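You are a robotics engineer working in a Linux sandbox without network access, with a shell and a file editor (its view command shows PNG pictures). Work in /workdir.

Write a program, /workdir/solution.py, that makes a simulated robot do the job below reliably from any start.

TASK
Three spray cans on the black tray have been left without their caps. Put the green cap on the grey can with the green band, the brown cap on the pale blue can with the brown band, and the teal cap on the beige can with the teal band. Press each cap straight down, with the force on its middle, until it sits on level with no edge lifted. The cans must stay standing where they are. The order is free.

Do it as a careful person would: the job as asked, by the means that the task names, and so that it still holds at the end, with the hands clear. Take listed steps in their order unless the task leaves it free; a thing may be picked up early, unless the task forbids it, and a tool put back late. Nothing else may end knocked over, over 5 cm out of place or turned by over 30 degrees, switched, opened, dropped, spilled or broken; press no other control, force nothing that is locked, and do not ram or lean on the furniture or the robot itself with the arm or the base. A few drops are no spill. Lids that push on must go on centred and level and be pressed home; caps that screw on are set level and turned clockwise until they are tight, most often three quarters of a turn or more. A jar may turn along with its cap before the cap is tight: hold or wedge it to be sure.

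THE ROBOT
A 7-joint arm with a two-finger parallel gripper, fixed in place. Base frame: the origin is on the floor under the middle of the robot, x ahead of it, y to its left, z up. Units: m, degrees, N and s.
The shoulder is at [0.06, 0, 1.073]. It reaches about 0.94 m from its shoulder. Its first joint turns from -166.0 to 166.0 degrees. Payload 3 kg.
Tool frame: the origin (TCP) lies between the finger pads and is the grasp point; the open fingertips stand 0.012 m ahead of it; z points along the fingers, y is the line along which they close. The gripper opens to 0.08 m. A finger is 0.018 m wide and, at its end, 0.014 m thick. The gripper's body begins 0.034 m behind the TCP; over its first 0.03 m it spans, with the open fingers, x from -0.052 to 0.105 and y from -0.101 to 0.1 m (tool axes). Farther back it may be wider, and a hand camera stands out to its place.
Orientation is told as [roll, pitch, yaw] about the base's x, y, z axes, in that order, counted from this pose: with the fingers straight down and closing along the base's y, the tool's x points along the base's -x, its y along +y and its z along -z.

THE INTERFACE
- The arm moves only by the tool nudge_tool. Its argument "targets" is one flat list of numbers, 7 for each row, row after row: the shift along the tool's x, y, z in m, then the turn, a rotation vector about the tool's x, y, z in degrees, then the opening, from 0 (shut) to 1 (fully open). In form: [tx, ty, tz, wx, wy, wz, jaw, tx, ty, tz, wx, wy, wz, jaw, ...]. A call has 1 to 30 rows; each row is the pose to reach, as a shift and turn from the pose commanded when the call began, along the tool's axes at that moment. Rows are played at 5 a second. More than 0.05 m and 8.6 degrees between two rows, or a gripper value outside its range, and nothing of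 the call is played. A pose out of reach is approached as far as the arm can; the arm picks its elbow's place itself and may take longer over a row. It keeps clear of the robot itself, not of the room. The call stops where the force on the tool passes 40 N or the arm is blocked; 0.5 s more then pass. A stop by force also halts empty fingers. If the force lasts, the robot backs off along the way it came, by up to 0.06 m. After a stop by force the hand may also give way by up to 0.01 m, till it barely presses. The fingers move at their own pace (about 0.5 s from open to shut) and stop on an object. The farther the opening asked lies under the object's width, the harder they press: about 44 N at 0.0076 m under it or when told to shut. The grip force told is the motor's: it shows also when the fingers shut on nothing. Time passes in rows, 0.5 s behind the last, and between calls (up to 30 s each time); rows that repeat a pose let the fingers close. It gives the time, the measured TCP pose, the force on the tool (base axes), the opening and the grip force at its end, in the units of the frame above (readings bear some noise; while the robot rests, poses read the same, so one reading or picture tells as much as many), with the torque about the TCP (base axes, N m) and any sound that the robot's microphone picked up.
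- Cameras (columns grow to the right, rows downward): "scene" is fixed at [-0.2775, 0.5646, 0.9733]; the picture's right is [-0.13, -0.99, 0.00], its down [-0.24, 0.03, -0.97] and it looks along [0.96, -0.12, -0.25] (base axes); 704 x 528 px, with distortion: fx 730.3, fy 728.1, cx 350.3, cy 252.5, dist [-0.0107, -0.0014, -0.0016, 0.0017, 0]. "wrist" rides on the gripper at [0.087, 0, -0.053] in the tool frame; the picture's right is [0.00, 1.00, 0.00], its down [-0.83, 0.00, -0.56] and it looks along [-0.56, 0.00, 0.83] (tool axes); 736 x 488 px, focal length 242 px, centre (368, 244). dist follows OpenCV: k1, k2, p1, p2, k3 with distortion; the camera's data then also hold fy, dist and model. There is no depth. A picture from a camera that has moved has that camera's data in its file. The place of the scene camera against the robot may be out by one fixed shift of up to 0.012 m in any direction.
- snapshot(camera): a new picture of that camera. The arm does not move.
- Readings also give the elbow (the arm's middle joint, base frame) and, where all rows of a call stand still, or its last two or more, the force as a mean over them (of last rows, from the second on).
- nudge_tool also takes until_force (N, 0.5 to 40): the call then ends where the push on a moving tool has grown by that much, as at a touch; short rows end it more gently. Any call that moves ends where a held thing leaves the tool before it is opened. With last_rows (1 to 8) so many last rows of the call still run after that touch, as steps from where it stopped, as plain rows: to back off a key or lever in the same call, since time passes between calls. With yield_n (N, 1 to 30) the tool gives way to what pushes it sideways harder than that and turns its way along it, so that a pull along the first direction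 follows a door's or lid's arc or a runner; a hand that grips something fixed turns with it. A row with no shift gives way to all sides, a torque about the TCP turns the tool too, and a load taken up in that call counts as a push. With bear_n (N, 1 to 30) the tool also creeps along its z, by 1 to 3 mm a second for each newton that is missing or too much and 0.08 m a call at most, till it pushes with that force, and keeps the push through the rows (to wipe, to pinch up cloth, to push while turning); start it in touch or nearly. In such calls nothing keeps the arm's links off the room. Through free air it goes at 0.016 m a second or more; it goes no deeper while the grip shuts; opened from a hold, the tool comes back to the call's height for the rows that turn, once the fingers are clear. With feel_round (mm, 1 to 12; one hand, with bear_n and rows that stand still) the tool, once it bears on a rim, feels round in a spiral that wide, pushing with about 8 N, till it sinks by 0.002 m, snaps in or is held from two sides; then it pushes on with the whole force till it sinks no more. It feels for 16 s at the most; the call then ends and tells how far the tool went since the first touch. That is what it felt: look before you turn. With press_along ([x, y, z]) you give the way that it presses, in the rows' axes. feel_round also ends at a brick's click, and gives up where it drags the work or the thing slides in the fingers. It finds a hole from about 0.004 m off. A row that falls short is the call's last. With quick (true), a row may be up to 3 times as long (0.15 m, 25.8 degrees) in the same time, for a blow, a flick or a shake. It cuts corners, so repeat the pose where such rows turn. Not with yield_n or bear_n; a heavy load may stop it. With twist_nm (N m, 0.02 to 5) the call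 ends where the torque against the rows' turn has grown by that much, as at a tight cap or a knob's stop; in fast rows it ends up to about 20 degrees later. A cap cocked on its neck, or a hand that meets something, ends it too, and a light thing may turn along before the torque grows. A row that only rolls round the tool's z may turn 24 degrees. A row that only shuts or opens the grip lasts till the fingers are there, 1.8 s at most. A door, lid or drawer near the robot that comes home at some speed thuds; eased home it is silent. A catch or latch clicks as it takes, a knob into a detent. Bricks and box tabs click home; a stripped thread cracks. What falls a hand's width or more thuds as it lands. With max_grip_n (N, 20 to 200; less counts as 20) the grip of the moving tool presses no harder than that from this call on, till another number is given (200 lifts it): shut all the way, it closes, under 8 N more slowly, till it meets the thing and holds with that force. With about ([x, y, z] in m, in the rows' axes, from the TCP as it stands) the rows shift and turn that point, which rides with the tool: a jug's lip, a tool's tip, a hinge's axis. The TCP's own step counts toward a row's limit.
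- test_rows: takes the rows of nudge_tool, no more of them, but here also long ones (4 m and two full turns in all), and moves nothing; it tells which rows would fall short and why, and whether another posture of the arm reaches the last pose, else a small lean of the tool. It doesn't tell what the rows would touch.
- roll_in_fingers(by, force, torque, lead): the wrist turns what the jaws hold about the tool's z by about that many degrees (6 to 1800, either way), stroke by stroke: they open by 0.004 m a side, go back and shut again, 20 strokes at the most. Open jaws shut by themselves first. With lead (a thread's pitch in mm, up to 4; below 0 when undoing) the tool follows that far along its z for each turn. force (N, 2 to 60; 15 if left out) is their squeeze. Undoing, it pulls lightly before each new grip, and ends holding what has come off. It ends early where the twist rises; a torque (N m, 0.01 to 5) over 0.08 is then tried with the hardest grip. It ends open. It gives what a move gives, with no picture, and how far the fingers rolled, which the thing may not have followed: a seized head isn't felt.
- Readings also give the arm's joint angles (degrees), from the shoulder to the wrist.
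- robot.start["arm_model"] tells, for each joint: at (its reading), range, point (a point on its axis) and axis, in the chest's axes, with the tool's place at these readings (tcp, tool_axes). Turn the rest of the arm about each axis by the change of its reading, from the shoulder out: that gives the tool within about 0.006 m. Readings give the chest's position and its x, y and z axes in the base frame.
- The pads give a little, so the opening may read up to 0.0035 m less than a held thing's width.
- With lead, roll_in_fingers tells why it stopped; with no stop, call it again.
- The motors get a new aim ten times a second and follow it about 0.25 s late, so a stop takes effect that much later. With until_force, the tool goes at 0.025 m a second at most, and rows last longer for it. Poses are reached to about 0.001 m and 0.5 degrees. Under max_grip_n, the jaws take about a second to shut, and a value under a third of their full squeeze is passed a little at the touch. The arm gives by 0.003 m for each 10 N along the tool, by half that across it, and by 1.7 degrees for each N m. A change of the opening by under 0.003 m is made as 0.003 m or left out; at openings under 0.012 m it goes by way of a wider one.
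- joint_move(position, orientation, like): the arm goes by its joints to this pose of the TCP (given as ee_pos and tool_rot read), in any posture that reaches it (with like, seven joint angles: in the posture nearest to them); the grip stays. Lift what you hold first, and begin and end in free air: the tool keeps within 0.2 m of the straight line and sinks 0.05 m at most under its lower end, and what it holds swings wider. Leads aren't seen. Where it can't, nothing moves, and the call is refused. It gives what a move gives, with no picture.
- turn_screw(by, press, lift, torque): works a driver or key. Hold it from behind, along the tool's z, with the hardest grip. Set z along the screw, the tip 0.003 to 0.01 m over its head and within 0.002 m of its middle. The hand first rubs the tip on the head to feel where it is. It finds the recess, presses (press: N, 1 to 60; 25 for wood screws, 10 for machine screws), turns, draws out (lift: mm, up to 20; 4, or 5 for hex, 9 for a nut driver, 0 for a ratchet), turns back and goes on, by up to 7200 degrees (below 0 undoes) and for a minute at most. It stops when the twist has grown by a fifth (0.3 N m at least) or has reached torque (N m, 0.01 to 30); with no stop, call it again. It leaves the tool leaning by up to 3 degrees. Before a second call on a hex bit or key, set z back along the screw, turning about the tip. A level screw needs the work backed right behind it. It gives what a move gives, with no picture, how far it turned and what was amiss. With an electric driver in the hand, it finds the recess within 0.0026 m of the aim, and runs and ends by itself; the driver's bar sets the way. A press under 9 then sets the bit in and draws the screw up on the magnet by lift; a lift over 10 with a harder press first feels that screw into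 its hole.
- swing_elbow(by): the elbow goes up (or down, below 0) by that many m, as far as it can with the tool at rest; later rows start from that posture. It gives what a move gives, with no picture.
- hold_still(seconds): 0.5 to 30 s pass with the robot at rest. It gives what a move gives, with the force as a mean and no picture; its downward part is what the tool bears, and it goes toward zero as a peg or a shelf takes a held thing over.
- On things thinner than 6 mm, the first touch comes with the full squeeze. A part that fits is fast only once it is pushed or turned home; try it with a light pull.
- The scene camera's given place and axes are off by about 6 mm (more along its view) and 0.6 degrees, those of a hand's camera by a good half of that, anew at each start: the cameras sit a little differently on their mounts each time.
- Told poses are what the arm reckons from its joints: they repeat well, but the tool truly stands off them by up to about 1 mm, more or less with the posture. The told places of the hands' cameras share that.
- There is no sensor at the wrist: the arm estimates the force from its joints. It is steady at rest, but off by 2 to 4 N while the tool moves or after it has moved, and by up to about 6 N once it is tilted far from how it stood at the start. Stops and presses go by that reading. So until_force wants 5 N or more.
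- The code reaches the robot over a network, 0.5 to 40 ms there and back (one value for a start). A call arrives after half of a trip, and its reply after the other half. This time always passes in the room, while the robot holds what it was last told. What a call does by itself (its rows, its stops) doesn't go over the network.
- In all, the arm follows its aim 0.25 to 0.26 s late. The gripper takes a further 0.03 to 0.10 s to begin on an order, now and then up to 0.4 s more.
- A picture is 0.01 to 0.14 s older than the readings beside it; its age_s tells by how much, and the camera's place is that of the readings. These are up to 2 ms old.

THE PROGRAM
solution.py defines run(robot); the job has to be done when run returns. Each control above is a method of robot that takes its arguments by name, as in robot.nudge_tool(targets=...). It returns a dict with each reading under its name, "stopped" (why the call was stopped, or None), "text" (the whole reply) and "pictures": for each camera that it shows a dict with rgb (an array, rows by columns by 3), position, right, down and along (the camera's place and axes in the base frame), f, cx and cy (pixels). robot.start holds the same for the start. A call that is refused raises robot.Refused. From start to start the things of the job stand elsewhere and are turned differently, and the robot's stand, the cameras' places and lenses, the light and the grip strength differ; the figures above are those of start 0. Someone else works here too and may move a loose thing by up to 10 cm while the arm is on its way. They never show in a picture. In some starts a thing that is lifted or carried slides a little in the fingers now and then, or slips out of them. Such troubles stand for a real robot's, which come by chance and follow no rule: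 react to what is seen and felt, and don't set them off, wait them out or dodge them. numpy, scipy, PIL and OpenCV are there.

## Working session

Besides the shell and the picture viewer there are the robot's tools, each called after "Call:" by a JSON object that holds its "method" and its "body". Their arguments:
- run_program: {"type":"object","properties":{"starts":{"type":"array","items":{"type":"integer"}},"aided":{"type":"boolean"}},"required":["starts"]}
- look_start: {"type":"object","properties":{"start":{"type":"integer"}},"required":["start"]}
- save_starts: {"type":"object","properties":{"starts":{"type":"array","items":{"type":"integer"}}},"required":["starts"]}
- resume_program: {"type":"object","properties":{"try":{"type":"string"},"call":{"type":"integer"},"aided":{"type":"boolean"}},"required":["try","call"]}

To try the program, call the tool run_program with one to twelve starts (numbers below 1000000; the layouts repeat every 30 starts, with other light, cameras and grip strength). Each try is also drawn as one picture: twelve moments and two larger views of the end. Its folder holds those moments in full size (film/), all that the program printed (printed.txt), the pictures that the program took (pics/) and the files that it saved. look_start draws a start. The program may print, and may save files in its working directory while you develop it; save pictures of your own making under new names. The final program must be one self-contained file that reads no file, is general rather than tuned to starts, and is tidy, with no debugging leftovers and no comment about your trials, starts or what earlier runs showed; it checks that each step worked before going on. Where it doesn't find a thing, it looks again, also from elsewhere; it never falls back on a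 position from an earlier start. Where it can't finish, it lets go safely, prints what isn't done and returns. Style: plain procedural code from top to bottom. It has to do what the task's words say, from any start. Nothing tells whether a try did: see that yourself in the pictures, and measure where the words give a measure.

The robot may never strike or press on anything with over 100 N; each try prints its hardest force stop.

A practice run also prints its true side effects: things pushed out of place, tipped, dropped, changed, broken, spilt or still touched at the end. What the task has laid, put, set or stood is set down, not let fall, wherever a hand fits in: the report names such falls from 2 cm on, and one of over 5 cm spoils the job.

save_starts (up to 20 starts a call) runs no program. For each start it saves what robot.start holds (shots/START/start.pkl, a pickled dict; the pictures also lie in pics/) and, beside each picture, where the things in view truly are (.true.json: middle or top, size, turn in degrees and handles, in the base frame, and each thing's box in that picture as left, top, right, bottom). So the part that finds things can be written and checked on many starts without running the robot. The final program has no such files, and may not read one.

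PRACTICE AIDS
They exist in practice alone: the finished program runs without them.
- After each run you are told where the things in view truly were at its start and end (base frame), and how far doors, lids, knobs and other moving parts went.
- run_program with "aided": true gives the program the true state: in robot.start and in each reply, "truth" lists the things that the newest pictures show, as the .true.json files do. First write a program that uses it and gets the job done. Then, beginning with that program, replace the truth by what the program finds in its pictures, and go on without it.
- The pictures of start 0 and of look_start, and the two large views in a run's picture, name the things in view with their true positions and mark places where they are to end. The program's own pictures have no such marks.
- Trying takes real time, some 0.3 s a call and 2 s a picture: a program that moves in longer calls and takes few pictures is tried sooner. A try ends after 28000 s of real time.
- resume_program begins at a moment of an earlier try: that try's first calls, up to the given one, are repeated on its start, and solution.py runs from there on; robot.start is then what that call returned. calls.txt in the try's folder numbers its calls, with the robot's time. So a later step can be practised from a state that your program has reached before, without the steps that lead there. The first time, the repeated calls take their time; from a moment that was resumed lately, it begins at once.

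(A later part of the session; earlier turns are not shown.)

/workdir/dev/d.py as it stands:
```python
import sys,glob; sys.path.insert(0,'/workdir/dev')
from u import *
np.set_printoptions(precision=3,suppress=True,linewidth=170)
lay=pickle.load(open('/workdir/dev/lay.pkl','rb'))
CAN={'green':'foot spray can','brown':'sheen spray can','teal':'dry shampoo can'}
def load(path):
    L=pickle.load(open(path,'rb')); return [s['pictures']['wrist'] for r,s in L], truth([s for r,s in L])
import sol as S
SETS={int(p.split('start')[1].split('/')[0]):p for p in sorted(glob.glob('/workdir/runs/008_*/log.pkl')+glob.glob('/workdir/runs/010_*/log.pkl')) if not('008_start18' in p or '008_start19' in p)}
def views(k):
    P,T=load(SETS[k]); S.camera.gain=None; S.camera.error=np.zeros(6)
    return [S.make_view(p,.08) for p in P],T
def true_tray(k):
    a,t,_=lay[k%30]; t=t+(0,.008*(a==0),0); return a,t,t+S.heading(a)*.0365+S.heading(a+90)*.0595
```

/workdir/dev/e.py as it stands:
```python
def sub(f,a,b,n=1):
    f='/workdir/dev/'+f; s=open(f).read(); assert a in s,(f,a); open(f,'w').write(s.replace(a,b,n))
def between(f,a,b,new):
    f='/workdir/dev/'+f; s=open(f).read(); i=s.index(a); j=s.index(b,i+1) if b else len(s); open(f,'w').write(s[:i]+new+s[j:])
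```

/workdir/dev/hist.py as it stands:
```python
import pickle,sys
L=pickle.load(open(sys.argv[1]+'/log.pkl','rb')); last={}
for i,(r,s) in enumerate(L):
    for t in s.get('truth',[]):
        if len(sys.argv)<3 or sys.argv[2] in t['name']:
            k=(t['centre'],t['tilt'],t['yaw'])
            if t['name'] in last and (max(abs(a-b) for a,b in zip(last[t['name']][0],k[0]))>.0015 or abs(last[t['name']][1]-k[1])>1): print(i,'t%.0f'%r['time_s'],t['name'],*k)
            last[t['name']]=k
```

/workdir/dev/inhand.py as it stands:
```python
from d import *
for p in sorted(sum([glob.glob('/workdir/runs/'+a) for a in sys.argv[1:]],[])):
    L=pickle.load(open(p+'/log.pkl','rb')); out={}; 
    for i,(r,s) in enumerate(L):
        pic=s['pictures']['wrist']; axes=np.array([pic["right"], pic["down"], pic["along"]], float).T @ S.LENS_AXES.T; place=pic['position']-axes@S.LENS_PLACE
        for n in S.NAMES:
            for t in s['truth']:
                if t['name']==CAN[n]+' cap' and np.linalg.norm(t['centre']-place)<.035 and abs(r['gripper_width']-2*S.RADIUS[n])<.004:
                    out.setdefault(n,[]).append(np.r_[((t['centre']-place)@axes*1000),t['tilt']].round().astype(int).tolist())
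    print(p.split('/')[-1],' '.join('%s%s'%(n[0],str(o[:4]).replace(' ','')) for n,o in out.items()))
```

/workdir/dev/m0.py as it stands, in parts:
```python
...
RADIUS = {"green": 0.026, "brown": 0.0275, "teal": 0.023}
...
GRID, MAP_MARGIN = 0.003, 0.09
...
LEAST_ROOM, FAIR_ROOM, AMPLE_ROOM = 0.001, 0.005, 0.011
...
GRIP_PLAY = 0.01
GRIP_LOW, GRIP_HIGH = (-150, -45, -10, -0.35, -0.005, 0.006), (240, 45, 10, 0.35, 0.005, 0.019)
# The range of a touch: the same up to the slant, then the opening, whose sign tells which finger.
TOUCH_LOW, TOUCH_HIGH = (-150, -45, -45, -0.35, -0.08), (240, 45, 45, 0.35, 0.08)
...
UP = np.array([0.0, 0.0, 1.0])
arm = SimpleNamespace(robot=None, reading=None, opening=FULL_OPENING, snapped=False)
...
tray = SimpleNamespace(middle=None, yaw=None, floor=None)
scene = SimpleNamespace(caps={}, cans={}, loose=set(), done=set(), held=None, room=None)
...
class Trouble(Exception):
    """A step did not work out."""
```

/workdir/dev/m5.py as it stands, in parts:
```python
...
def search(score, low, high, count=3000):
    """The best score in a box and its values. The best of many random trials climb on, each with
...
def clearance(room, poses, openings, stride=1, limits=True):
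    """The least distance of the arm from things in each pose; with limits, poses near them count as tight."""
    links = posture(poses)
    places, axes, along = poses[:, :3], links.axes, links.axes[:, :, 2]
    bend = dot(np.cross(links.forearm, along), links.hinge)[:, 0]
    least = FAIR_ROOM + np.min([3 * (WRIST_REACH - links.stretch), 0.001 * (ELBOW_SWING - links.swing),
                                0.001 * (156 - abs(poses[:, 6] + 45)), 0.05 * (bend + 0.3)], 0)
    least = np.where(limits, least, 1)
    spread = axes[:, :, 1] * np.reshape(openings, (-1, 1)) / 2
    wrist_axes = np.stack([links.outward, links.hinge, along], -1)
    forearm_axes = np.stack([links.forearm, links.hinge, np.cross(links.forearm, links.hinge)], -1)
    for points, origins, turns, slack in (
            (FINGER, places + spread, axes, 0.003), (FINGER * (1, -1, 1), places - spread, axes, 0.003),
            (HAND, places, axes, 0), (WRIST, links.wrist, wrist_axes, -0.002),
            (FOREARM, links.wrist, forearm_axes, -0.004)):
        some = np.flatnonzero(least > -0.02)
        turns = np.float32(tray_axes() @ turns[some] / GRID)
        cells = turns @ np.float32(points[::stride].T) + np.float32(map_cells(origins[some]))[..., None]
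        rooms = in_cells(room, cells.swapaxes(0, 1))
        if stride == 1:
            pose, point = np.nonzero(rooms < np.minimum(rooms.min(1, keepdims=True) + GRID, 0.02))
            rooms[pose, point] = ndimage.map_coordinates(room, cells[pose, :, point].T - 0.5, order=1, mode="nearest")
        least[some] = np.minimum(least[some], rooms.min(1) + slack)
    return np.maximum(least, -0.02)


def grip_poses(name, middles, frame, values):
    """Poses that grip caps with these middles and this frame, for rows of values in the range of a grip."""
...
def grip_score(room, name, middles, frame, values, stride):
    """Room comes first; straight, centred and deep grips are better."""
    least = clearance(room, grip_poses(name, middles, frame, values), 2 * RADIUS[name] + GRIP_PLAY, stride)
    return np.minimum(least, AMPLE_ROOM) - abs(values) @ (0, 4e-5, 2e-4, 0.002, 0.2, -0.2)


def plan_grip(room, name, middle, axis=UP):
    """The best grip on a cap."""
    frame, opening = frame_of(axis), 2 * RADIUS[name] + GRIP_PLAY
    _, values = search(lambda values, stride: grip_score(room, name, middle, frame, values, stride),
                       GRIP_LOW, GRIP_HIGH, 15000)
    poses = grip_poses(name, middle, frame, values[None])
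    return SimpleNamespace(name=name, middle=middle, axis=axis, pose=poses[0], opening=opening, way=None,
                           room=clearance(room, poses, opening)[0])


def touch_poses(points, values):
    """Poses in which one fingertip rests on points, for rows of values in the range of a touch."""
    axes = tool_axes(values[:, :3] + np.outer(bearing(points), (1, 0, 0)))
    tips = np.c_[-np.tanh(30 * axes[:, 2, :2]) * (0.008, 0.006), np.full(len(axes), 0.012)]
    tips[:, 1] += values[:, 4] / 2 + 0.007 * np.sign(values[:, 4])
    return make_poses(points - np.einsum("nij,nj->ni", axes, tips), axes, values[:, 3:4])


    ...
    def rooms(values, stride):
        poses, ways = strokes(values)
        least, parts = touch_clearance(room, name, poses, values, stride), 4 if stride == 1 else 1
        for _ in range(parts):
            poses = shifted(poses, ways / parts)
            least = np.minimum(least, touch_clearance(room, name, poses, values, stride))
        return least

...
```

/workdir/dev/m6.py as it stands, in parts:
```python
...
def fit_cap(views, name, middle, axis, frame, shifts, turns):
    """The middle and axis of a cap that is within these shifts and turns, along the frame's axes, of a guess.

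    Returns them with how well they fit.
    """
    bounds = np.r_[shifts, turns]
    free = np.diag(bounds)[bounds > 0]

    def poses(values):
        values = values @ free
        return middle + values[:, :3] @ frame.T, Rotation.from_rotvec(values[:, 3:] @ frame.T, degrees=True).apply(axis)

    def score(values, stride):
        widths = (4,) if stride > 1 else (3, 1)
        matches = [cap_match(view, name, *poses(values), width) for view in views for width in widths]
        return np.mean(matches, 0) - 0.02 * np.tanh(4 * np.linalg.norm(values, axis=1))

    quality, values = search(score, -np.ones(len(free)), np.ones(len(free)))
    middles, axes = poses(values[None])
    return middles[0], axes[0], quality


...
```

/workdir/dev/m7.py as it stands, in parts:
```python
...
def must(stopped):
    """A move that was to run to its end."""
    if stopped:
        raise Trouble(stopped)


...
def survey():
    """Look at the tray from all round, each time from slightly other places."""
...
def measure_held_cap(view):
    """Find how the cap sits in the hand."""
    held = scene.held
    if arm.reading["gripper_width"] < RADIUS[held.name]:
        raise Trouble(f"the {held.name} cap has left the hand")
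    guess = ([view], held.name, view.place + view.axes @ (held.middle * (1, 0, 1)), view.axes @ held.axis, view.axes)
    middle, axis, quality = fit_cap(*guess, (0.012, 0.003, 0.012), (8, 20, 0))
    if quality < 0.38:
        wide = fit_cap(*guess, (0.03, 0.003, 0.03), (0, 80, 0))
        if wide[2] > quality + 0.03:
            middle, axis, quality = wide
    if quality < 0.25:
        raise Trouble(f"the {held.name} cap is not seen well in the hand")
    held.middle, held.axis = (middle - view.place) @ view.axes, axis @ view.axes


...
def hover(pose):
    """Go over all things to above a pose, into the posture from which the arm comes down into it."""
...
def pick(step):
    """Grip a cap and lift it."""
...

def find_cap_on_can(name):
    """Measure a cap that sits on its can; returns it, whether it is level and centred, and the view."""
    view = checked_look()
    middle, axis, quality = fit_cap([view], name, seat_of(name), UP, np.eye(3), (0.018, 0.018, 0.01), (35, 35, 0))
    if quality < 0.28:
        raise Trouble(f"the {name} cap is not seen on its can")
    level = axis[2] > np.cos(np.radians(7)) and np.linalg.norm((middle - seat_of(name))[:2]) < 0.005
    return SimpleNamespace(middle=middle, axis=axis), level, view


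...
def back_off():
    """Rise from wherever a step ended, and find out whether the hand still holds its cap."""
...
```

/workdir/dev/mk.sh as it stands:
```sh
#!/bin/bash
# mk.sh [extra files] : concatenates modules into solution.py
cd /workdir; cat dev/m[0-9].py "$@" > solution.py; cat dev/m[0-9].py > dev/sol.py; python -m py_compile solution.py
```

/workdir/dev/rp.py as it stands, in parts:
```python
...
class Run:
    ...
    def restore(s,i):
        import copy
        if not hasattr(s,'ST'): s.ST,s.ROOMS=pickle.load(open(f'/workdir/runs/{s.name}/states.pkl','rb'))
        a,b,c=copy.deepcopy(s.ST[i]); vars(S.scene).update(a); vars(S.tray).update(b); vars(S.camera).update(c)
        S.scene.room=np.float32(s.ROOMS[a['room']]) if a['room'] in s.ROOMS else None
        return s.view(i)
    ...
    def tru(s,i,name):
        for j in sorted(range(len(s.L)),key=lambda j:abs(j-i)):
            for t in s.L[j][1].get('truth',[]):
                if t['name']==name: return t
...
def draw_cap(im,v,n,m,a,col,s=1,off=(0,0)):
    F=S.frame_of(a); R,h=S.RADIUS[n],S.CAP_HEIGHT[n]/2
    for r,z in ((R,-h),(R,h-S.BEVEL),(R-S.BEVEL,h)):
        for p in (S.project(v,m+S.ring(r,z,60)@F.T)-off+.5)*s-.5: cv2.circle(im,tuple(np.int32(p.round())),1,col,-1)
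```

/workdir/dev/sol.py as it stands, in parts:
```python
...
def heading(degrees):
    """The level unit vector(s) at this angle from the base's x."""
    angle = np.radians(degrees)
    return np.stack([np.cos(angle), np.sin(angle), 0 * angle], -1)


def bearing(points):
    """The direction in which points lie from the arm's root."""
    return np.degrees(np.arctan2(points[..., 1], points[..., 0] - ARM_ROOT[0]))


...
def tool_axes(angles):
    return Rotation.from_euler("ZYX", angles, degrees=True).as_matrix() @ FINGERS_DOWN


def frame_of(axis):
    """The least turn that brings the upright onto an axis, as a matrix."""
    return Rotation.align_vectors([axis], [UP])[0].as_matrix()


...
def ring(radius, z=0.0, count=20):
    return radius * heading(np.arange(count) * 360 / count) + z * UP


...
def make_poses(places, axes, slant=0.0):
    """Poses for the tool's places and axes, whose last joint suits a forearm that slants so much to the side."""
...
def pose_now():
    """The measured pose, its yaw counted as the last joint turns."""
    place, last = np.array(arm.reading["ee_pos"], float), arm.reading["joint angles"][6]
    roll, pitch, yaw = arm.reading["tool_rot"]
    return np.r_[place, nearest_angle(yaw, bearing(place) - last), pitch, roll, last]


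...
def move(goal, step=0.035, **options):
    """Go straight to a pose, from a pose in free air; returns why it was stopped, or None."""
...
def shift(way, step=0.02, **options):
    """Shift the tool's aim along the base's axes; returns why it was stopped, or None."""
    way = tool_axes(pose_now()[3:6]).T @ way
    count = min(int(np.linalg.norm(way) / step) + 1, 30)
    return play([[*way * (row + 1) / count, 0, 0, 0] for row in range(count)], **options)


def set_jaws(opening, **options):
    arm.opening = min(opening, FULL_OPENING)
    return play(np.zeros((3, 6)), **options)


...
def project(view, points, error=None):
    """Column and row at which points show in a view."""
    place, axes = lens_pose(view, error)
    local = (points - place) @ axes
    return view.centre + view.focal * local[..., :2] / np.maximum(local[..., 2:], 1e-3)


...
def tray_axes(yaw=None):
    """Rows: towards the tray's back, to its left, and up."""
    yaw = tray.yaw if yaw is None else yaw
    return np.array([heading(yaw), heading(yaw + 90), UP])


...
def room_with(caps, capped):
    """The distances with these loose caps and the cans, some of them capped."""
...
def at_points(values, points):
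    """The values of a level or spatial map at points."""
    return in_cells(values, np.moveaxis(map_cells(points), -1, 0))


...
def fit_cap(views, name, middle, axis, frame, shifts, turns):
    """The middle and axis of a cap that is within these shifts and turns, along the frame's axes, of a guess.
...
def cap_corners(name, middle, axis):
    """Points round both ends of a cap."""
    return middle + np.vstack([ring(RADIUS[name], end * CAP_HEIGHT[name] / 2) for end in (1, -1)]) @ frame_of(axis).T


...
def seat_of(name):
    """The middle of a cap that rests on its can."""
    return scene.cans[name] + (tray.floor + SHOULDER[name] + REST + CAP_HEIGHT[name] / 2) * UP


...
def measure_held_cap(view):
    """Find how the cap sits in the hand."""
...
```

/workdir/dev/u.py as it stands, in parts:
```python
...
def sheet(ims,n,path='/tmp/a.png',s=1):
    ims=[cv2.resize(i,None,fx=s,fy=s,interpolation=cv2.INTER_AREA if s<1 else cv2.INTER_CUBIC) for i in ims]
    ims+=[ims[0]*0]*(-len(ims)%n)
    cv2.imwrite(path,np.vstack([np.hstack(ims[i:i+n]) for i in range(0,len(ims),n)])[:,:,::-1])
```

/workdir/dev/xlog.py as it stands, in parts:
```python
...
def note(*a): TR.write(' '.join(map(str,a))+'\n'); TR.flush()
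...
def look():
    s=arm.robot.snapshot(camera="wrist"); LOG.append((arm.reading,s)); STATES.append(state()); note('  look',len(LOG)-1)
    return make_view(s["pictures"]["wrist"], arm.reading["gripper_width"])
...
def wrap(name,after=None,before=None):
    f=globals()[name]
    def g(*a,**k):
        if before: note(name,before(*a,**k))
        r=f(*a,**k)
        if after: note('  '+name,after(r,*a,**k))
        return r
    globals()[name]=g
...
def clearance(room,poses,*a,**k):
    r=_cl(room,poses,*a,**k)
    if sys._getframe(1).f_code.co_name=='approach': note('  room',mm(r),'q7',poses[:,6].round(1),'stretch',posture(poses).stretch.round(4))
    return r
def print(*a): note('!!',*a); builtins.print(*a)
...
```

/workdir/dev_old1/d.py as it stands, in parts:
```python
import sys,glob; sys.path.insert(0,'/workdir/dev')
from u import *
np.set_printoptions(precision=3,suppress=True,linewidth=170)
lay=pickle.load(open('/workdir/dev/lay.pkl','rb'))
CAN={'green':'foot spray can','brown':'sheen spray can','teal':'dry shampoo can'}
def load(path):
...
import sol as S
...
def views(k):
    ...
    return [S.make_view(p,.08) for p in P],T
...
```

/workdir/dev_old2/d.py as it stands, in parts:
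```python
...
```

```bash
cd /workdir; grep -B16 -A5 '^!!' runs/020_start85/trace.txt | cut -c1-175 | head -60; python dev/hist.py runs/020_start85 'foot spray can cap'; echo; grep -B26 '^!!' runs/020_start86/trace.txt | cut -c1-175
```

```text
  look 23
  fit_cap green d[0.8,-0.1,0.7] tilt4.5 q0.50 | err [-1.5,1.2,-0.1] tilt 4.7 true 0
  play 5 [398.6,594.9,851.9] F[-0.2,1.6,-2.9] w0.0510  
  look 24
  fit_cap green d[3.6,0.9,2.9] tilt4.1 q0.52 | err [-1.5,1.9,1.2] tilt 4.3 true 5
  fit_outlines [0.] [0.0,0.0,0.0]
  play 3 [402.3,592.3,813.0] F[0.3,0.9,-2.8] w0.0510  
  look 25
  fit_cap green d[-0.5,2.5,-0.1] tilt4.4 q0.50 | err [-0.7,2.6,-0.1] tilt 4.5 true 8
  play 2 [403.2,594.3,813.7] F[1.2,1.5,-3.2] w0.0510  
  look 26
  fit_cap green d[-0.2,3.0,-0.7] tilt3.9 q0.50 | err [-0.6,3.2,0.3] tilt 3.7 true 9
  play 1 [403.5,593.5,814.1] F[1.3,1.7,-3.7] w0.0510  
  play 7 [402.9,593.6,786.9] F[0.4,0.7,-1.1] w0.0509  
  play 1 [403.0,593.5,787.0] F[0.3,0.7,-1.3] w0.0509  
  play 5 [402.8,594.2,786.6] F[0.2,1.2,-1.6] w0.0509 stopped in row 2: the force on the tool changed by as much as was aske 
!! Looking again: the green cap did not reach its seat
back_off 
  play 4 [402.7,592.6,850.8] F[1.4,1.1,-2.9] w0.0509  
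  play 3 [403.0,592.6,850.8] F[1.5,1.2,-3.1] w0.0509  
  play 9 [387.4,553.7,1000.9] F[0.4,1.4,-2.0] w0.0506  
  look 27
  play 18 [496.2,503.2,1001.5] F[-0.4,-0.3,-0.8] w0.0147 stopped in row 14: the held thing left the tool; the commanded pose is ['heard: thud']
!! Looking again: stopped in row 14: the held thing left the tool; the commanded pose is now the measured one
back_off 
  play 3 [496.1,503.2,1001.4] F[-0.8,-0.6,-1.4] w0.0000  
  play 3 [496.1,503.2,1001.4] F[-0.7,-0.7,-1.3] w0.0800  
  play 11 [430.8,574.7,1000.8] F[0.4,-0.2,-1.9] w0.0800  
  look 28
23 t142 foot spray can cap [0.558, 0.588, 0.829] 0 45.0
24 t146 foot spray can cap [0.394, 0.603, 0.828] 5 85.0
25 t148 foot spray can cap [0.397, 0.598, 0.79] 8 90.0
27 t160 foot spray can cap [0.39, 0.553, 0.967] 29 118.0
29 t173 foot spray can cap [0.487, 0.53, 0.592] 0 -116.0
41 t230 foot spray can cap [0.487, 0.53, 0.841] 0 -115.0
42 t235 foot spray can cap [0.397, 0.6, 0.841] 0 170.0
43 t238 foot spray can cap [0.398, 0.6, 0.793] 4 170.0
44 t248 foot spray can cap [0.397, 0.6, 0.746] 0 170.0

  look 17
  fit_cap teal d[-0.3,-0.2,0.0] tilt0.8 q0.39 | err [-0.7,0.8,0.3] tilt 0.9 true 0
  play 1 [559.4,97.5,781.4] F[-1.2,0.1,1.1] w0.0486  
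  play 7 [559.6,98.2,755.1] F[-1.7,-0.8,2.4] w0.0486  
  play 1 [559.7,98.2,755.2] F[-1.7,-0.9,2.6] w0.0486  
  play 5 [559.4,98.4,737.4] F[-0.1,-0.6,6.3] w0.0484  
  play 3 [559.7,98.3,736.3] F[-1.8,-0.5,2.5] w0.0564  
  play 3 [559.1,98.2,780.9] F[-1.1,0.9,0.9] w0.0564  
press teal
  play 2 [560.3,98.0,806.5] F[-1.4,-0.6,0.6] w0.0564  
  look 18
  fit_cap teal d[0.0,1.1,-0.8] tilt1.9 q0.49 | err [-0.4,1.2,0.2] tilt 1.9 true 0
  play 3 [560.4,97.7,806.3] F[-1.3,-0.2,1.1] w0.0000  
  play 2 [558.7,98.7,774.4] F[-1.8,-0.7,1.8] w0.0000  
  play 9 [560.0,99.0,765.6] F[-3.4,2.2,3.6] w0.0000 stopped in row 7: the force on the tool changed by as much as was aske 
  play 1 [559.7,99.4,765.5] F[-3.8,1.4,6.1] w0.0000  
  play 1 [559.8,99.1,765.4] F[-4.2,2.2,8.8] w0.0000  
  play 1 [560.0,99.1,765.3] F[-4.3,2.1,11.2] w0.0000  
  play 1 [560.4,99.2,764.3] F[-5.3,1.4,14.8] w0.0000  ['heard: snap']
  play 1 [560.2,99.1,764.3] F[-4.5,1.0,16.2] w0.0000  
  play 1 [560.6,99.2,764.2] F[-4.2,-0.7,20.4] w0.0000  
  play 3 [558.9,98.5,765.1] F[-1.7,-0.1,0.6] w0.0000  
  play 2 [558.4,98.5,805.2] F[-1.5,0.2,0.8] w0.0000  
  play 3 [558.7,98.6,805.5] F[-1.5,0.3,0.8] w0.0801  
  look 19
  fit_cap teal d[1.0,-0.4,-0.3] tilt7.7 q0.49 | err [0.6,-1.2,1.7] tilt 7.7 true 0
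!! Looking again: the teal cap did not go home
```

```bash
cd /workdir/dev; grep -h "^  survey" ../runs/020_start85/trace.txt | head -1 | cut -c1-120; grep -A12 "^pick green" ../runs/020_start85/trace.txt | head -14| cut -c1-150; cat > t27.py <<'E'
from rp import *
ims=[]
for run,idx,n in (('020_start85',(23,24,25,26),'green'),('020_start86',(17,18,19,19),'teal')):
  r=Run(run)
  for i in idx:
    v=r.restore(i); t=r.tru(i,CAN[n]+' cap'); c=S.project(v,np.array(t['centre'])).astype(int)
    x0,y0=max(c[0]-100,0),min(max(c[1]-90,0),288)
    im=cv2.resize(np.uint8(np.clip(v.rgb*1.3,0,255))[y0:y0+200,x0:x0+200],None,fx=2,fy=2)
    if S.scene.held:
        S.measure_held_cap(v); h=S.scene.held; print(i,h.middle*1000,h.axis,(t['centre']-v.place)@v.axes*1000,S.UP@v.axes); draw_cap(im,v,n,v.place+v.axes@h.middle,v.axes@h.axis,(255,0,0),2,(x0,y0))
    else:
        m,a,q=S.fit_cap([v],n,S.seat_of(n),S.UP,np.eye(3),(0.018, 0.018, 0.01), (35, 35, 0)); print(i,(m-t['centre'])*1000,a,q); draw_cap(im,v,n,m,a,(255,0,0),2,(x0,y0))
    ims.append(im)
sheet(ims,4)
E
python t27.py
```

```text
  survey floor 0.5660 cam [1.6,1.9,-3.7,-4.3,0.8,-4.8] caps {'green': '[556.8,586.2,592.0]', 'brown': '[622.7,532.7,592.
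pick green  r11 [-127, 44, 0, 66]
  play 2 [429.7,491.3,850.4] F[0.5,1.5,-2.0] w0.0798  
  play 30 [523.8,556.1,851.4] F[1.1,1.2,-2.7] w0.0798  
  play 11 [557.6,579.8,851.2] F[-0.1,1.9,-2.3] w0.0798  
  play 3 [558.3,579.6,851.1] F[-0.5,1.7,-1.2] w0.0638  
  look 20
  play 4 [557.5,579.9,744.0] F[-0.5,2.8,-1.6] w0.0638  
  look 21
  play 3 [557.7,579.4,653.8] F[0.5,2.4,-1.3] w0.0638  
  look 22
  fit_cap green d[0.3,0.3,0.0] tilt0.0 q0.35 | err [-2.0,-0.5,-0.0] tilt 0.0 true 0
  room [10.3] q7 [65.4] stretch [0.6897]
  play 9 [558.3,580.5,614.0] F[0.9,2.9,-1.9] w0.0638  
--
23 [-9.513  0.054 21.503] [ 0.63   0.016 -0.777] [-10.3     1.249  20.198] [ 0.693  0.001 -0.721]
24 [-5.569  0.96  24.082] [ 0.607 -0.048 -0.793] [-8.284  0.901 23.561] [ 0.636  0.018 -0.772]
25 [-6.119  2.474 23.979] [ 0.627 -0.119 -0.77 ] [-8.014  1.189 22.648] [ 0.607 -0.047 -0.794]
26 [-6.652  2.985 23.605] [ 0.657 -0.168 -0.735] [-8.626  1.073 22.146] [ 0.633 -0.118 -0.765]
17 [-1.68  -0.213  6.005] [ 0.173  0.05  -0.984] [-0.778 -0.481  6.486] [ 0.171  0.035 -0.985]
18 [-0.368  1.23   0.23 ] [ 0.016 -0.03   0.999] 0.4932390170674138
19 [ 0.621 -1.293  1.811] [ 0.077 -0.108  0.991] 0.4860569462134343
19 [ 0.593 -1.252  1.717] [ 0.077 -0.107  0.991] 0.485975662839824
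```

View /tmp/a.png

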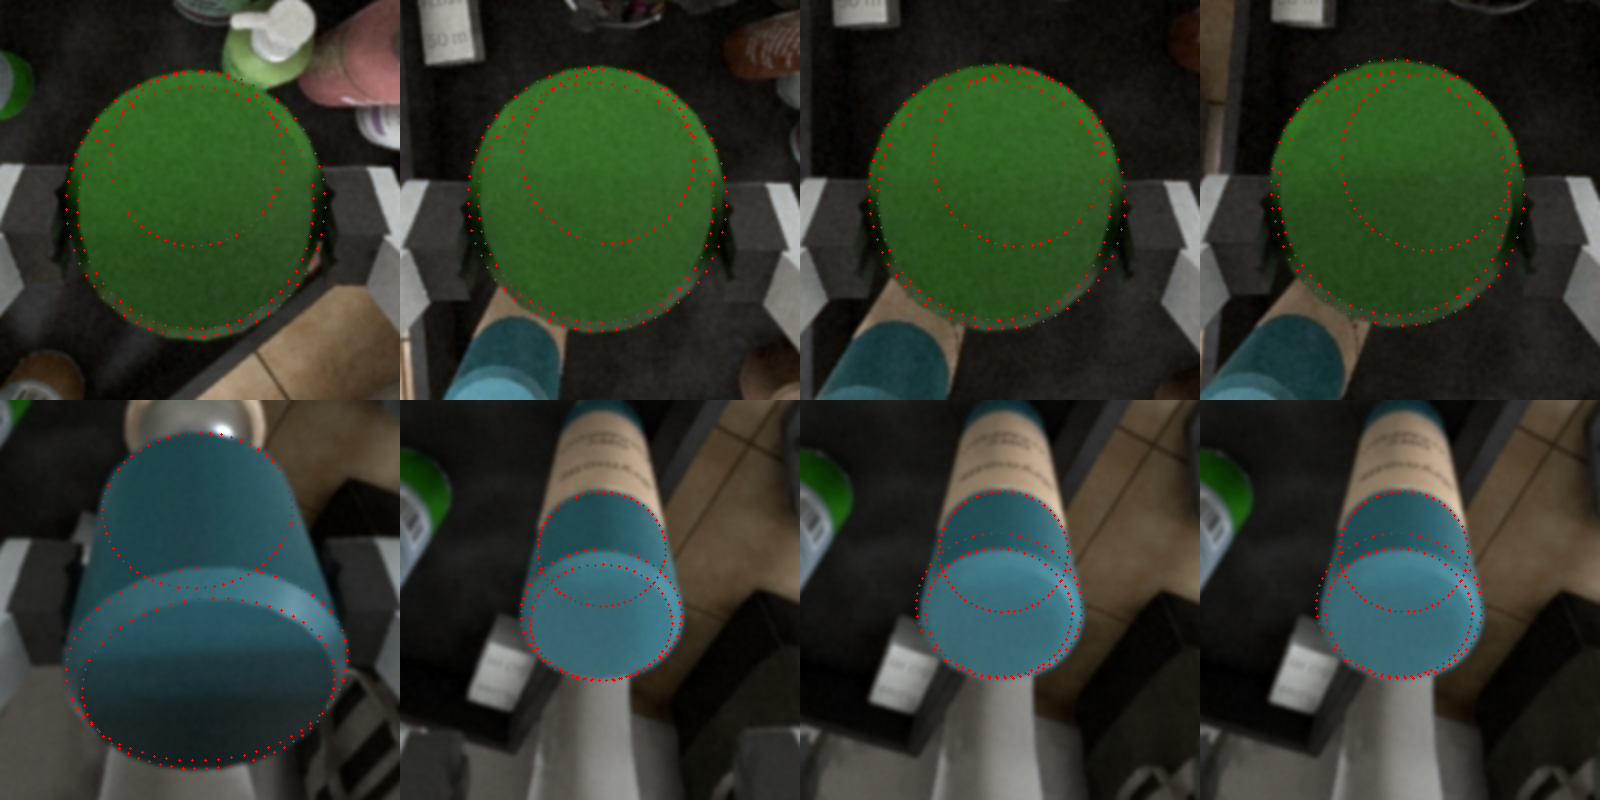

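```bash
cd /workdir/dev; python - <<'E'
from e import *
sub('m6.py','''        return np.mean(matches, 0) - 0.02 * np.tanh(4 * np.linalg.norm(values, axis=1))
''','''        shift_by, turn_by = (np.linalg.norm(part, axis=1) for part in np.hsplit(values @ free, 2))
        return np.mean(matches, 0) - 0.02 * np.tanh(shift_by / 0.004) - 0.05 * np.tanh(turn_by / 4)
''')
sub('m6.py','''    Returns them with how well they fit.
''','''    Returns them with how well they fit. It takes clear evidence to depart from the guessed axis.
''')
E
./mk.sh dev/xlog.py; cat > moved.py <<'E'
from d import *
for p in sorted(sum((glob.glob(f'/workdir/runs/{a}/log.pkl') for a in sys.argv[1:]),[])):
    L=pickle.load(open(p,'rb')); last={}; out=[]
    k=int(p.split('start')[1].split('/')[0]); a,t,_=true_tray(k)
    for i,(r,s) in enumerate(L):
        names=[t_['name'] for t_ in s.get('truth',[])]
        for t_ in s.get('truth',[]):
            n=t_['name']; c=np.array(t_['centre'])
            if names.count(n)>1 or n=='toothbrush': continue
            if n not in last and n.endswith('can cap') and n[:-4] in CAN.values():
                uv=np.array([S.heading(a)@(c-t),S.heading(a+90)@(c-t)]); ref={'dry':(0,0),'foo':(.075,-.01),'she':(.084,-.0955)}[n[:3]]
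                if np.linalg.norm(uv-ref)>.012: out.append(('init',n,i,(uv-ref).round(3)))
            if n in last and np.linalg.norm(c-last[n])>.004 and not(n.endswith('can cap') and (c[2]>.62 or last[n][2]>.62)): out.append((n,i,((c-last[n])*1000).round().tolist()))
            last[n]=c
    print(p.split('/')[3],out)
E
python moved.py '014_*' '015_*' '016_*' '019_*' '020_*'
```

```text
014_start32 []
014_start38 []
015_start60 [('dry shampoo can', 78, [1.0, -5.0, 0.0]), ('dry shampoo can button', 78, [1.0, -5.0, 0.0])]
015_start61 [('foot spray can cap', 23, [-40.0, 7.0, 0.0]), ('foot spray can cap', 27, [-22.0, -6.0, 0.0])]
015_start63 []
015_start64 [('sheen spray can cap', 31, [-26.0, 7.0, 0.0])]
015_start65 [('sheen spray can cap', 23, [-33.0, 0.0, 0.0]), ('foot spray can cap', 27, [-22.0, -21.0, 0.0])]
015_start66 []
016_start61 [('foot spray can cap', 23, [-29.0, 3.0, 0.0]), ('foot spray can cap', 27, [-22.0, -14.0, 0.0]), ('sheen spray can cap', 39, [-19.0, 10.0, 0.0]), ('sheen spray can cap', 43, [-14.0, 11.0, 0.0]), ('sheen spray can cap', 47, [-5.0, 2.0, 0.0]), ('sheen spray can cap', 51, [-18.0, 14.0, 0.0]), ('sheen spray can cap', 55, [-25.0, 11.0, 0.0]), ('sheen spray can cap', 59, [-24.0, -20.0, 0.0]), ('sheen spray can cap', 63, [-18.0, -12.0, 0.0])]
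016_start67 []
016_start69 [('dry shampoo can cap', 24, [3.0, -47.0, 0.0]), ('dry shampoo can cap', 37, [6.0, -2.0, 0.0])]
016_start70 []
016_start71 [('foot spray can cap', 23, [-31.0, -33.0, 0.0]), ('sheen spray can cap', 35, [-37.0, -3.0, 0.0]), ('sheen spray can cap', 39, [-19.0, -21.0, 0.0])]
016_start72 []
016_start73 [('foot spray can cap', 23, [-17.0, -18.0, 0.0]), ('sheen spray can cap', 27, [-41.0, -7.0, 0.0])]
016_start74 [('foot spray can cap', 37, [32.0, -34.0, 0.0]), ('sheen spray can cap', 41, [-38.0, 15.0, 0.0]), ('sheen spray can cap', 46, [-7.0, 15.0, 0.0])]
019_start75 [('sheen spray can cap', 31, [-33.0, 22.0, 0.0])]
019_start76 []
019_start77 []
019_start78 [('foot spray can cap', 15, [-31.0, 8.0, 0.0]), ('foot spray can cap', 19, [-18.0, 9.0, 0.0]), ('sheen spray can cap', 39, [-24.0, 23.0, 0.0]), ('sheen spray can cap', 43, [-28.0, 15.0, 0.0]), ('sheen spray can cap', 47, [-31.0, -4.0, 0.0]), ('sheen spray can cap', 51, [-21.0, -9.0, 0.0])]
019_start79 [('sheen spray can cap', 23, [-44.0, -29.0, 0.0]), ('foot spray can cap', 27, [-24.0, -40.0, 0.0])]
019_start80 [('dry shampoo can cap', 16, [17.0, -9.0, 0.0]), ('sheen spray can cap', 44, [-33.0, 15.0, 0.0])]
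019_start81 []
019_start82 []
020_start83 [('sheen spray can cap', 23, [-33.0, 22.0, 0.0]), ('foot spray can cap', 27, [-29.0, 4.0, 0.0])]
020_start84 [('sheen spray can cap', 31, [-24.0, 8.0, 0.0])]
020_start85 [('sheen spray can cap', 49, [-23.0, -9.0, 0.0])]
020_start86 [('sheen spray can cap', 43, [-13.0, 27.0, 0.0])]
020_start87 [('sheen spray can cap', 44, [-23.0, 9.0, 0.0])]
020_start88 [('sheen spray can cap', 31, [-34.0, 1.0, 0.0])]
020_start89 [('sheen spray can cap', 23, [-42.0, -7.0, 0.0]), ('sheen spray can cap', 27, [-26.0, -26.0, 0.0]), ('foot spray can cap', 31, [3.0, -13.0, 0.0]), ('foot spray can cap', 35, [-32.0, -16.0, 0.0]), ('foot spray can cap', 47, [-26.0, -10.0, 0.0]), ('foot spray can cap', 51, [-13.0, -14.0, 0.0])]
```

```bash
cd /workdir/dev; python inhand.py '019_*'; python inhand.py '020_*'; (time python t26.py '[0]') 2>&1 | tail -9
```

```text
019_start75 t[[0,0,10,0],[1,1,9,0],[0,1,9,0]] g[[9,0,22,0],[9,-1,23,5],[8,0,23,5]] b[[2,0,16,0],[2,1,15,1],[2,0,15,1]]
019_start76 g[[5,0,17,0],[5,1,18,5],[4,1,18,0]] t[[0,-1,7,0],[0,-1,6,1],[0,-1,6,1]] b[[7,1,13,0],[7,1,14,0],[7,1,13,1]]
019_start77 t[[-1,-1,8,0],[-1,0,8,0],[-1,-1,8,0]] g[[4,0,19,0],[4,0,19,6],[4,0,19,1]] b[[-9,-2,15,0],[-9,-2,15,1],[-9,-1,15,1]]
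019_start78 g[[2,0,21,0],[1,0,22,1],[1,0,21,1]] t[[1,1,8,0],[1,1,8,1],[0,1,8,1]] b[[1,-1,20,0],[3,0,20,0],[1,-1,20,1]]
019_start79 t[[-1,1,8,0],[-1,0,8,1],[-1,0,8,0]] g[[1,1,16,0],[1,0,17,4],[1,0,17,0]] b[[1,1,17,0],[1,1,17,1],[0,0,16,1]]
019_start80 t[[-2,0,11,2],[-1,0,11,0],[-1,0,11,0]] g[[0,-1,22,0],[-1,-1,21,1],[0,-1,22,1]] b[[1,-1,15,0],[2,-1,15,1],[2,0,16,1]]
019_start81 t[[0,0,5,0],[0,1,6,0],[0,0,6,0]] g[[-1,0,23,0],[-1,-1,23,0],[-1,0,23,1]] b[[-5,0,15,0],[-5,0,16,2],[-5,0,16,1]]
019_start82 t[[-1,0,7,0],[0,0,7,0],[0,1,7,0]] g[[5,0,19,6],[6,1,19,5],[6,0,18,0]] b[[-7,-1,17,0],[-7,-1,17,1],[-7,-1,17,0]]
020_start83 t[[0,0,6,0],[0,1,7,1],[-1,1,7,0]] g[[5,0,17,0],[4,-1,17,0],[4,0,17,1]] b[[3,1,13,0],[3,0,13,0],[3,0,13,1]]
020_start84 g[[7,1,16,0],[7,1,17,0],[7,1,16,0]] t[[-1,0,6,0],[-1,1,6,0],[0,0,7,0]] b[[1,0,11,0],[1,1,10,0],[1,1,10,1]]
020_start85 t[[1,0,6,0],[1,0,6,1],[1,0,7,1]] g[[-10,1,20,0],[-8,1,24,5],[-8,1,23,8],[-9,1,22,9]] b[[-3,2,14,0],[-3,2,14,0],[-3,2,15,1]]
020_start86 t[[0,0,6,1],[0,0,6,0],[-1,0,6,0]] g[[-1,1,8,3],[0,1,8,2],[-1,0,8,2]] b[[0,1,13,0],[0,1,13,1],[0,0,12,1]]
020_start87 g[[7,0,21,0],[8,0,22,1],[7,0,22,2]] t[[-1,-1,10,0],[-1,0,10,1],[-1,-1,10,1]] b[[3,1,14,0],[2,0,13,0],[2,0,13,1]]
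020_start88 t[[0,0,6,0],[0,0,7,0],[0,0,7,1]] g[[-3,-1,17,0],[-3,-2,17,1],[-3,-1,16,1]] b[[2,0,10,0],[1,-1,10,0],[1,-1,10,0]]
020_start89 t[[3,1,16,0],[3,1,16,0],[3,1,16,1]] b[[1,1,10,0],[1,1,10,0],[1,1,10,0]] g[[-1,0,23,0],[-1,0,23,0],[-2,0,22,0]]
[0]
  held 73 q min 0.32 med 0.44 err med 1.7 tilt mean 0.6 [('t', 45, 0.36, 3, 6)]
  wide 73 q min 0.28 med 0.43 err med 1.8 tilt mean 0.9 [('t', 29, 0.41, 9, 9), ('t', 45, 0.35, 3, 5), ('g', 122, 0.28, 1, 7)]
  stand 41 q min 0.33 med 0.46 err med 0.9 tilt mean 0.0 []
  oncan 54 q min 0.16 med 0.57 err med 2.1 tilt mean 1.4 [('t', 86, 0.57, 4, 1), ('t', 87, 0.57, 4, 1)]

real	1m14.405s
user	2m17.307s
sys	0m5.800s
```

```bash
cd /workdir; cp -r dev dev_old3; cd dev; python - <<'E'
from e import *
# floor and tool lean in the clearance
sub('m5.py','''0.001 * (156 - abs(poses[:, 6] + 45)), 0.05 * (bend + 0.3)], 0)''','''0.001 * (156 - abs(poses[:, 6] + 45)), 0.05 * (bend + 0.3),
                                0.1 * (-along[:, 2] - 0.45)], 0)''')
sub('m5.py','''        least[some] = np.minimum(least[some], rooms.min(1) + slack)''','''        least[some] = np.minimum(least[some], np.minimum(rooms, GRID * cells[:, 2]).min(1) + slack)''')
between('m5.py','def plan_grip(','def touch_poses(','''def plan_grip(room, name, middle, axis=UP):
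    """The best grip on a cap; on one that lies or is upturned, a grip from which it can be turned over."""
    frame, opening = frame_of(axis if axis[2] > -0.5 else UP), 2 * RADIUS[name] + GRIP_PLAY
    low, high = np.array([GRIP_LOW, GRIP_HIGH])
    if axis[2] < 0.5:
        low[1], high[1] = LYING_PITCHES if axis[2] > -0.5 else UPTURNED_PITCHES
    _, values = search(lambda values, stride: grip_score(room, name, middle, frame, values, stride), low, high, 15000)
    poses = grip_poses(name, middle, frame, values[None])
    return SimpleNamespace(name=name, middle=middle, axis=axis, pose=poses[0], opening=opening, way=None,
                           room=clearance(room, poses, opening)[0])


''')
sub('m0.py','''# The range of a touch''','''LYING_PITCHES, UPTURNED_PITCHES = (-65, 90), (-45, -10)
# The range of a touch''')
sub('m7.py','''def find_cap_on_can(name):''','''def set_on_tray():
    """Put the held cap down on a free part of the tray, as near to upright as the arm can turn it."""
    held, room = scene.held, room_with(scene.caps, scene.done | scene.loose)
    corners, opening = cap_corners(held.name, held.middle, held.axis), 2 * RADIUS[held.name] + GRIP_PLAY

    def resting(values):
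        axes = tool_axes(values[:, :3] + (bearing(tray.middle), 0, 0))
        heights = tray.floor - (axes[:, 2] @ corners.T).min(1)
        return make_poses(tray.middle + np.c_[values[:, 4:], heights] @ tray_axes(), axes, values[:, 3:4]), axes

    def score(values, stride):
        poses, axes = resting(values)
        space = at_points(room, (poses[:, :3] + axes @ held.middle)[:, None] + ring(0.04)).min(1)
        tilt = np.arccos(np.clip(axes[:, 2] @ held.axis, -1, 1))
        return (np.minimum(clearance(room, poses, opening, stride), AMPLE_ROOM) + 0.3 * np.minimum(space, 0.025)
                - 0.02 * (space < 0) - 0.01 * tilt)

    best, values = search(score, (-150, -45, 0, -0.35, -0.15, -0.15), (240, 62, 0, 0.35, 0.15, 0.15), 30000)
    poses, _ = resting(values[None])
    if clearance(room, poses, opening)[0] < LEAST_ROOM:
        raise Trouble(f"there is no room to put the {held.name} cap down")
    hover(poses[0])
    must(move(poses[0] + 0.02 * np.eye(7)[2], until_force=8))
    shift(-0.024 * UP, step=0.004, until_force=5)
    set_jaws(opening)
    scene.held = None
    must(shift(0.04 * UP, step=0.008))


def find_cap_on_can(name):''')
sub('m7.py','quality < 0.38','quality < 0.35'); sub('m7.py','quality < 0.28','quality < 0.25')
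E
cat > x4.py <<'E'

wrap('set_on_tray',lambda r:str(pose_now().round(3)))
def _run(robot):
    arm.robot, arm.reading = robot, robot.start
    survey()
    for name in ('teal','green'):
        cap=scene.caps[name]
        others={o:c for o,c in scene.caps.items() if o!=name}
        step=plan_grip(room_with(others,set()),name,cap.middle,-UP); step.axis=UP
        if step.room<.003: continue
        pick(step); look(); scene.held.axis=-scene.held.axis; set_on_tray(); look(); back_off()
        t=tru(name); note(t)
        scene.caps[name]=SimpleNamespace(middle=np.array(t['centre']),axis=heading(0))
    survey()
E
./mk.sh dev/xlog.py dev/x4.py
```

```text
(no output)
```

Call:
{"method": "run_program", "body": {"starts": [86,82], "aided": true}}

```text
start 86: the program ran to its end; ended at 159 s after 89 calls; force stops 0; side effects: green can/cap tipped; picture: runs/021_start86/film.png
truly, at the start (base frame, m): foot spray can middle [0.655, 0.182, 0.649], turned -172.0 degrees; sheen spray can middle [0.648, 0.005, 0.644], turned 12.0 degrees; dry shampoo can middle [0.559, 0.099, 0.643], turned 21.0 degrees; sheen spray can button middle [0.648, 0.005, 0.73], slid to -0.0 (shut 0.0, open 0.003); dry shampoo can button middle [0.559, 0.099, 0.727], slid to -0.0 (shut 0.0, open 0.003)
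truly, at the end (base frame, m): foot spray can middle [0.655, 0.182, 0.649], turned -172.0 degrees; sheen spray can middle [0.648, 0.005, 0.644], turned 12.0 degrees; dry shampoo can middle [0.559, 0.099, 0.643], turned 21.0 degrees; foot spray can button middle [0.655, 0.182, 0.74], slid to -0.0 (shut 0.0, open 0.003); dry shampoo can button middle [0.559, 0.099, 0.727], slid to -0.0 (shut 0.0, open 0.003); sun lotion bottle flip lid middle [0.829, 0.152, 0.747], turned to -0.0 degrees (shut 0.0, open 150.0); setting spray can cap middle [0.82, 0.206, 0.719], turned -40.0 degrees; sheen spray can button middle [0.648, 0.005, 0.73], slid to -0.0 (shut 0.0, open 0.003); face mist bottle spray button middle [0.762, 0.295, 0.724], slid to -0.0 (shut 0.0, open 0.005); toothbrush middle [0.664, 0.264, 0.664], turned -33.0 degrees; toothbrush middle [0.696, 0.266, 0.664], turned 40.0 degrees; foam cleanser bottle pump middle [0.825, 0.095, 0.731], slid to -0.0 (shut 0.0, open 0.014); toothbrush middle [0.651, 0.295, 0.664], turned -105.0 degrees; toothbrush middle [0.704, 0.298, 0.664], turned 112.0 degrees; toothbrush middle [0.676, 0.316, 0.664], turned -176.0 degrees; coffee scrub tube middle [0.777, 0.235, 0.663], turned 35.0 degrees
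truly, parts that move: sheen spray can button slides from 0 (shut) to 3 (open) mm: -0 at the start, -0 to -0 on the way, -0 at the end; dry shampoo can button slides from 0 (shut) to 3 (open) mm: -0 at the start, -0 to -0 on the way, -0 at the end; basin tap lever turns from 0 (shut) to 26 (open) degrees: -0 at the start, -0 to -0 on the way, -0 at the end; face wash bottle pump slides from 0 (shut) to 14 (open) mm: -0 at the start, -0 to -0 on the way, -0 at the end; basin tap heat collar turns from -45 (shut) to 45 (open) degrees: 0 at the start, 0 to 0 on the way, 0 at the end; foot spray can button slides from 0 (shut) to 3 (open) mm: -0 at the start, -0 to -0 on the way, -0 at the end; sun lotion bottle flip lid turns from 0 (shut) to 150 (open) degrees: -0 at the start, -0 to -0 on the way, -0 at the end; face mist bottle spray button slides from 0 (shut) to 5 (open) mm: -0 at the start, -0 to -0 on the way, -0 at the end

start 82: the program ran to its end; ended at 168 s after 92 calls; force stops 0; side effects: green can/cap tipped; dry shampoo can/cap tipped; picture: runs/021_start82/film.png
truly, at the start (base frame, m): foot spray can middle [0.338, 0.594, 0.649], turned -166.0 degrees; sheen spray can middle [0.412, 0.387, 0.644], turned 171.0 degrees; dry shampoo can middle [0.348, 0.477, 0.643], turned -2.0 degrees; dry shampoo can button middle [0.348, 0.477, 0.727], slid to -0.0 (shut 0.0, open 0.003); sheen spray can button middle [0.412, 0.387, 0.73], slid to -0.0 (shut 0.0, open 0.003); foot spray can button middle [0.338, 0.594, 0.74], slid to -0.0 (shut 0.0, open 0.003); toothbrush middle [0.282, 0.656, 0.664], turned 12.0 degrees; toothbrush middle [0.252, 0.669, 0.664], turned -60.0 degrees; dry shampoo can cap middle [0.428, 0.541,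 0.588], turned 45.0 degrees; toothbrush middle [0.304, 0.681, 0.664], turned 85.0 degrees; dental floss box middle [0.192, 0.59, 0.583], turned 47.0 degrees; toothbrush middle [0.255, 0.701, 0.664], turned -131.0 degrees; toothbrush middle [0.287, 0.709, 0.664], turned 157.0 degrees; foam cleanser bottle pump middle [0.517, 0.65, 0.731], slid to -0.0 (shut 0.0, open 0.014); sun lotion bottle flip lid middle [0.479, 0.694, 0.747], turned to -0.0 degrees (shut 0.0, open 150.0); face mist bottle spray button middle [0.331, 0.747, 0.724], slid to -0.0 (shut 0.0, open 0.005)
truly, at the end (base frame, m): foot spray can middle [0.338, 0.594, 0.649], turned -166.0 degrees; sheen spray can middle [0.412, 0.387, 0.644], turned 171.0 degrees; dry shampoo can middle [0.348, 0.477, 0.643], turned -2.0 degrees; foot spray can button middle [0.338, 0.594, 0.74], slid to -0.0 (shut 0.0, open 0.003); dry shampoo can button middle [0.348, 0.477, 0.727], slid to -0.0 (shut 0.0, open 0.003); sun lotion bottle flip lid middle [0.479, 0.694, 0.747], turned to -0.0 degrees (shut 0.0, open 150.0); setting spray can cap middle [0.434, 0.726, 0.719], turned 5.0 degrees; face mist bottle spray button middle [0.331, 0.747, 0.724], slid to -0.0 (shut 0.0, open 0.005); toothbrush middle [0.282, 0.656, 0.664], turned 12.0 degrees; toothbrush middle [0.304, 0.681, 0.664], turned 85.0 degrees; foam cleanser bottle pump middle [0.517, 0.65, 0.731], slid to -0.0 (shut 0.0, open 0.014); toothbrush middle [0.252, 0.669, 0.664], turned -60.0 degrees; toothbrush middle [0.287, 0.709, 0.664], turned 157.0 degrees; toothbrush middle [0.255, 0.701, 0.664], turned -131.0 degrees; coffee scrub tube middle [0.383, 0.715, 0.663], turned 80.0 degrees; sheen spray can button middle [0.412, 0.387, 0.73], slid to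 -0.0 (shut 0.0, open 0.003)
truly, parts that move: dry shampoo can button slides from 0 (shut) to 3 (open) mm: -0 at the start, -0 to -0 on the way, -0 at the end; sheen spray can button slides from 0 (shut) to 3 (open) mm: -0 at the start, -0 to -0 on the way, -0 at the end; foot spray can button slides from 0 (shut) to 3 (open) mm: -0 at the start, -0 to -0 on the way, -0 at the end; foam cleanser bottle pump slides from 0 (shut) to 14 (open) mm: -0 at the start, -0 to -0 on the way, -0 at the end; sun lotion bottle flip lid turns from 0 (shut) to 150 (open) degrees: -0 at the start, -0 to -0 on the way, -0 at the end; face mist bottle spray button slides from 0 (shut) to 5 (open) mm: -0 at the start, -0 to -0 on the way, -0 at the end; body oil spray spray button slides from 0 (shut) to 5 (open) mm: -0 at the start, -0 to -0 on the way, -0 at the end; leave-in spray spray button slides from 0 (shut) to 5 (open) mm: -0 at the start, -0 to -0 on the way, -0 at the end
```

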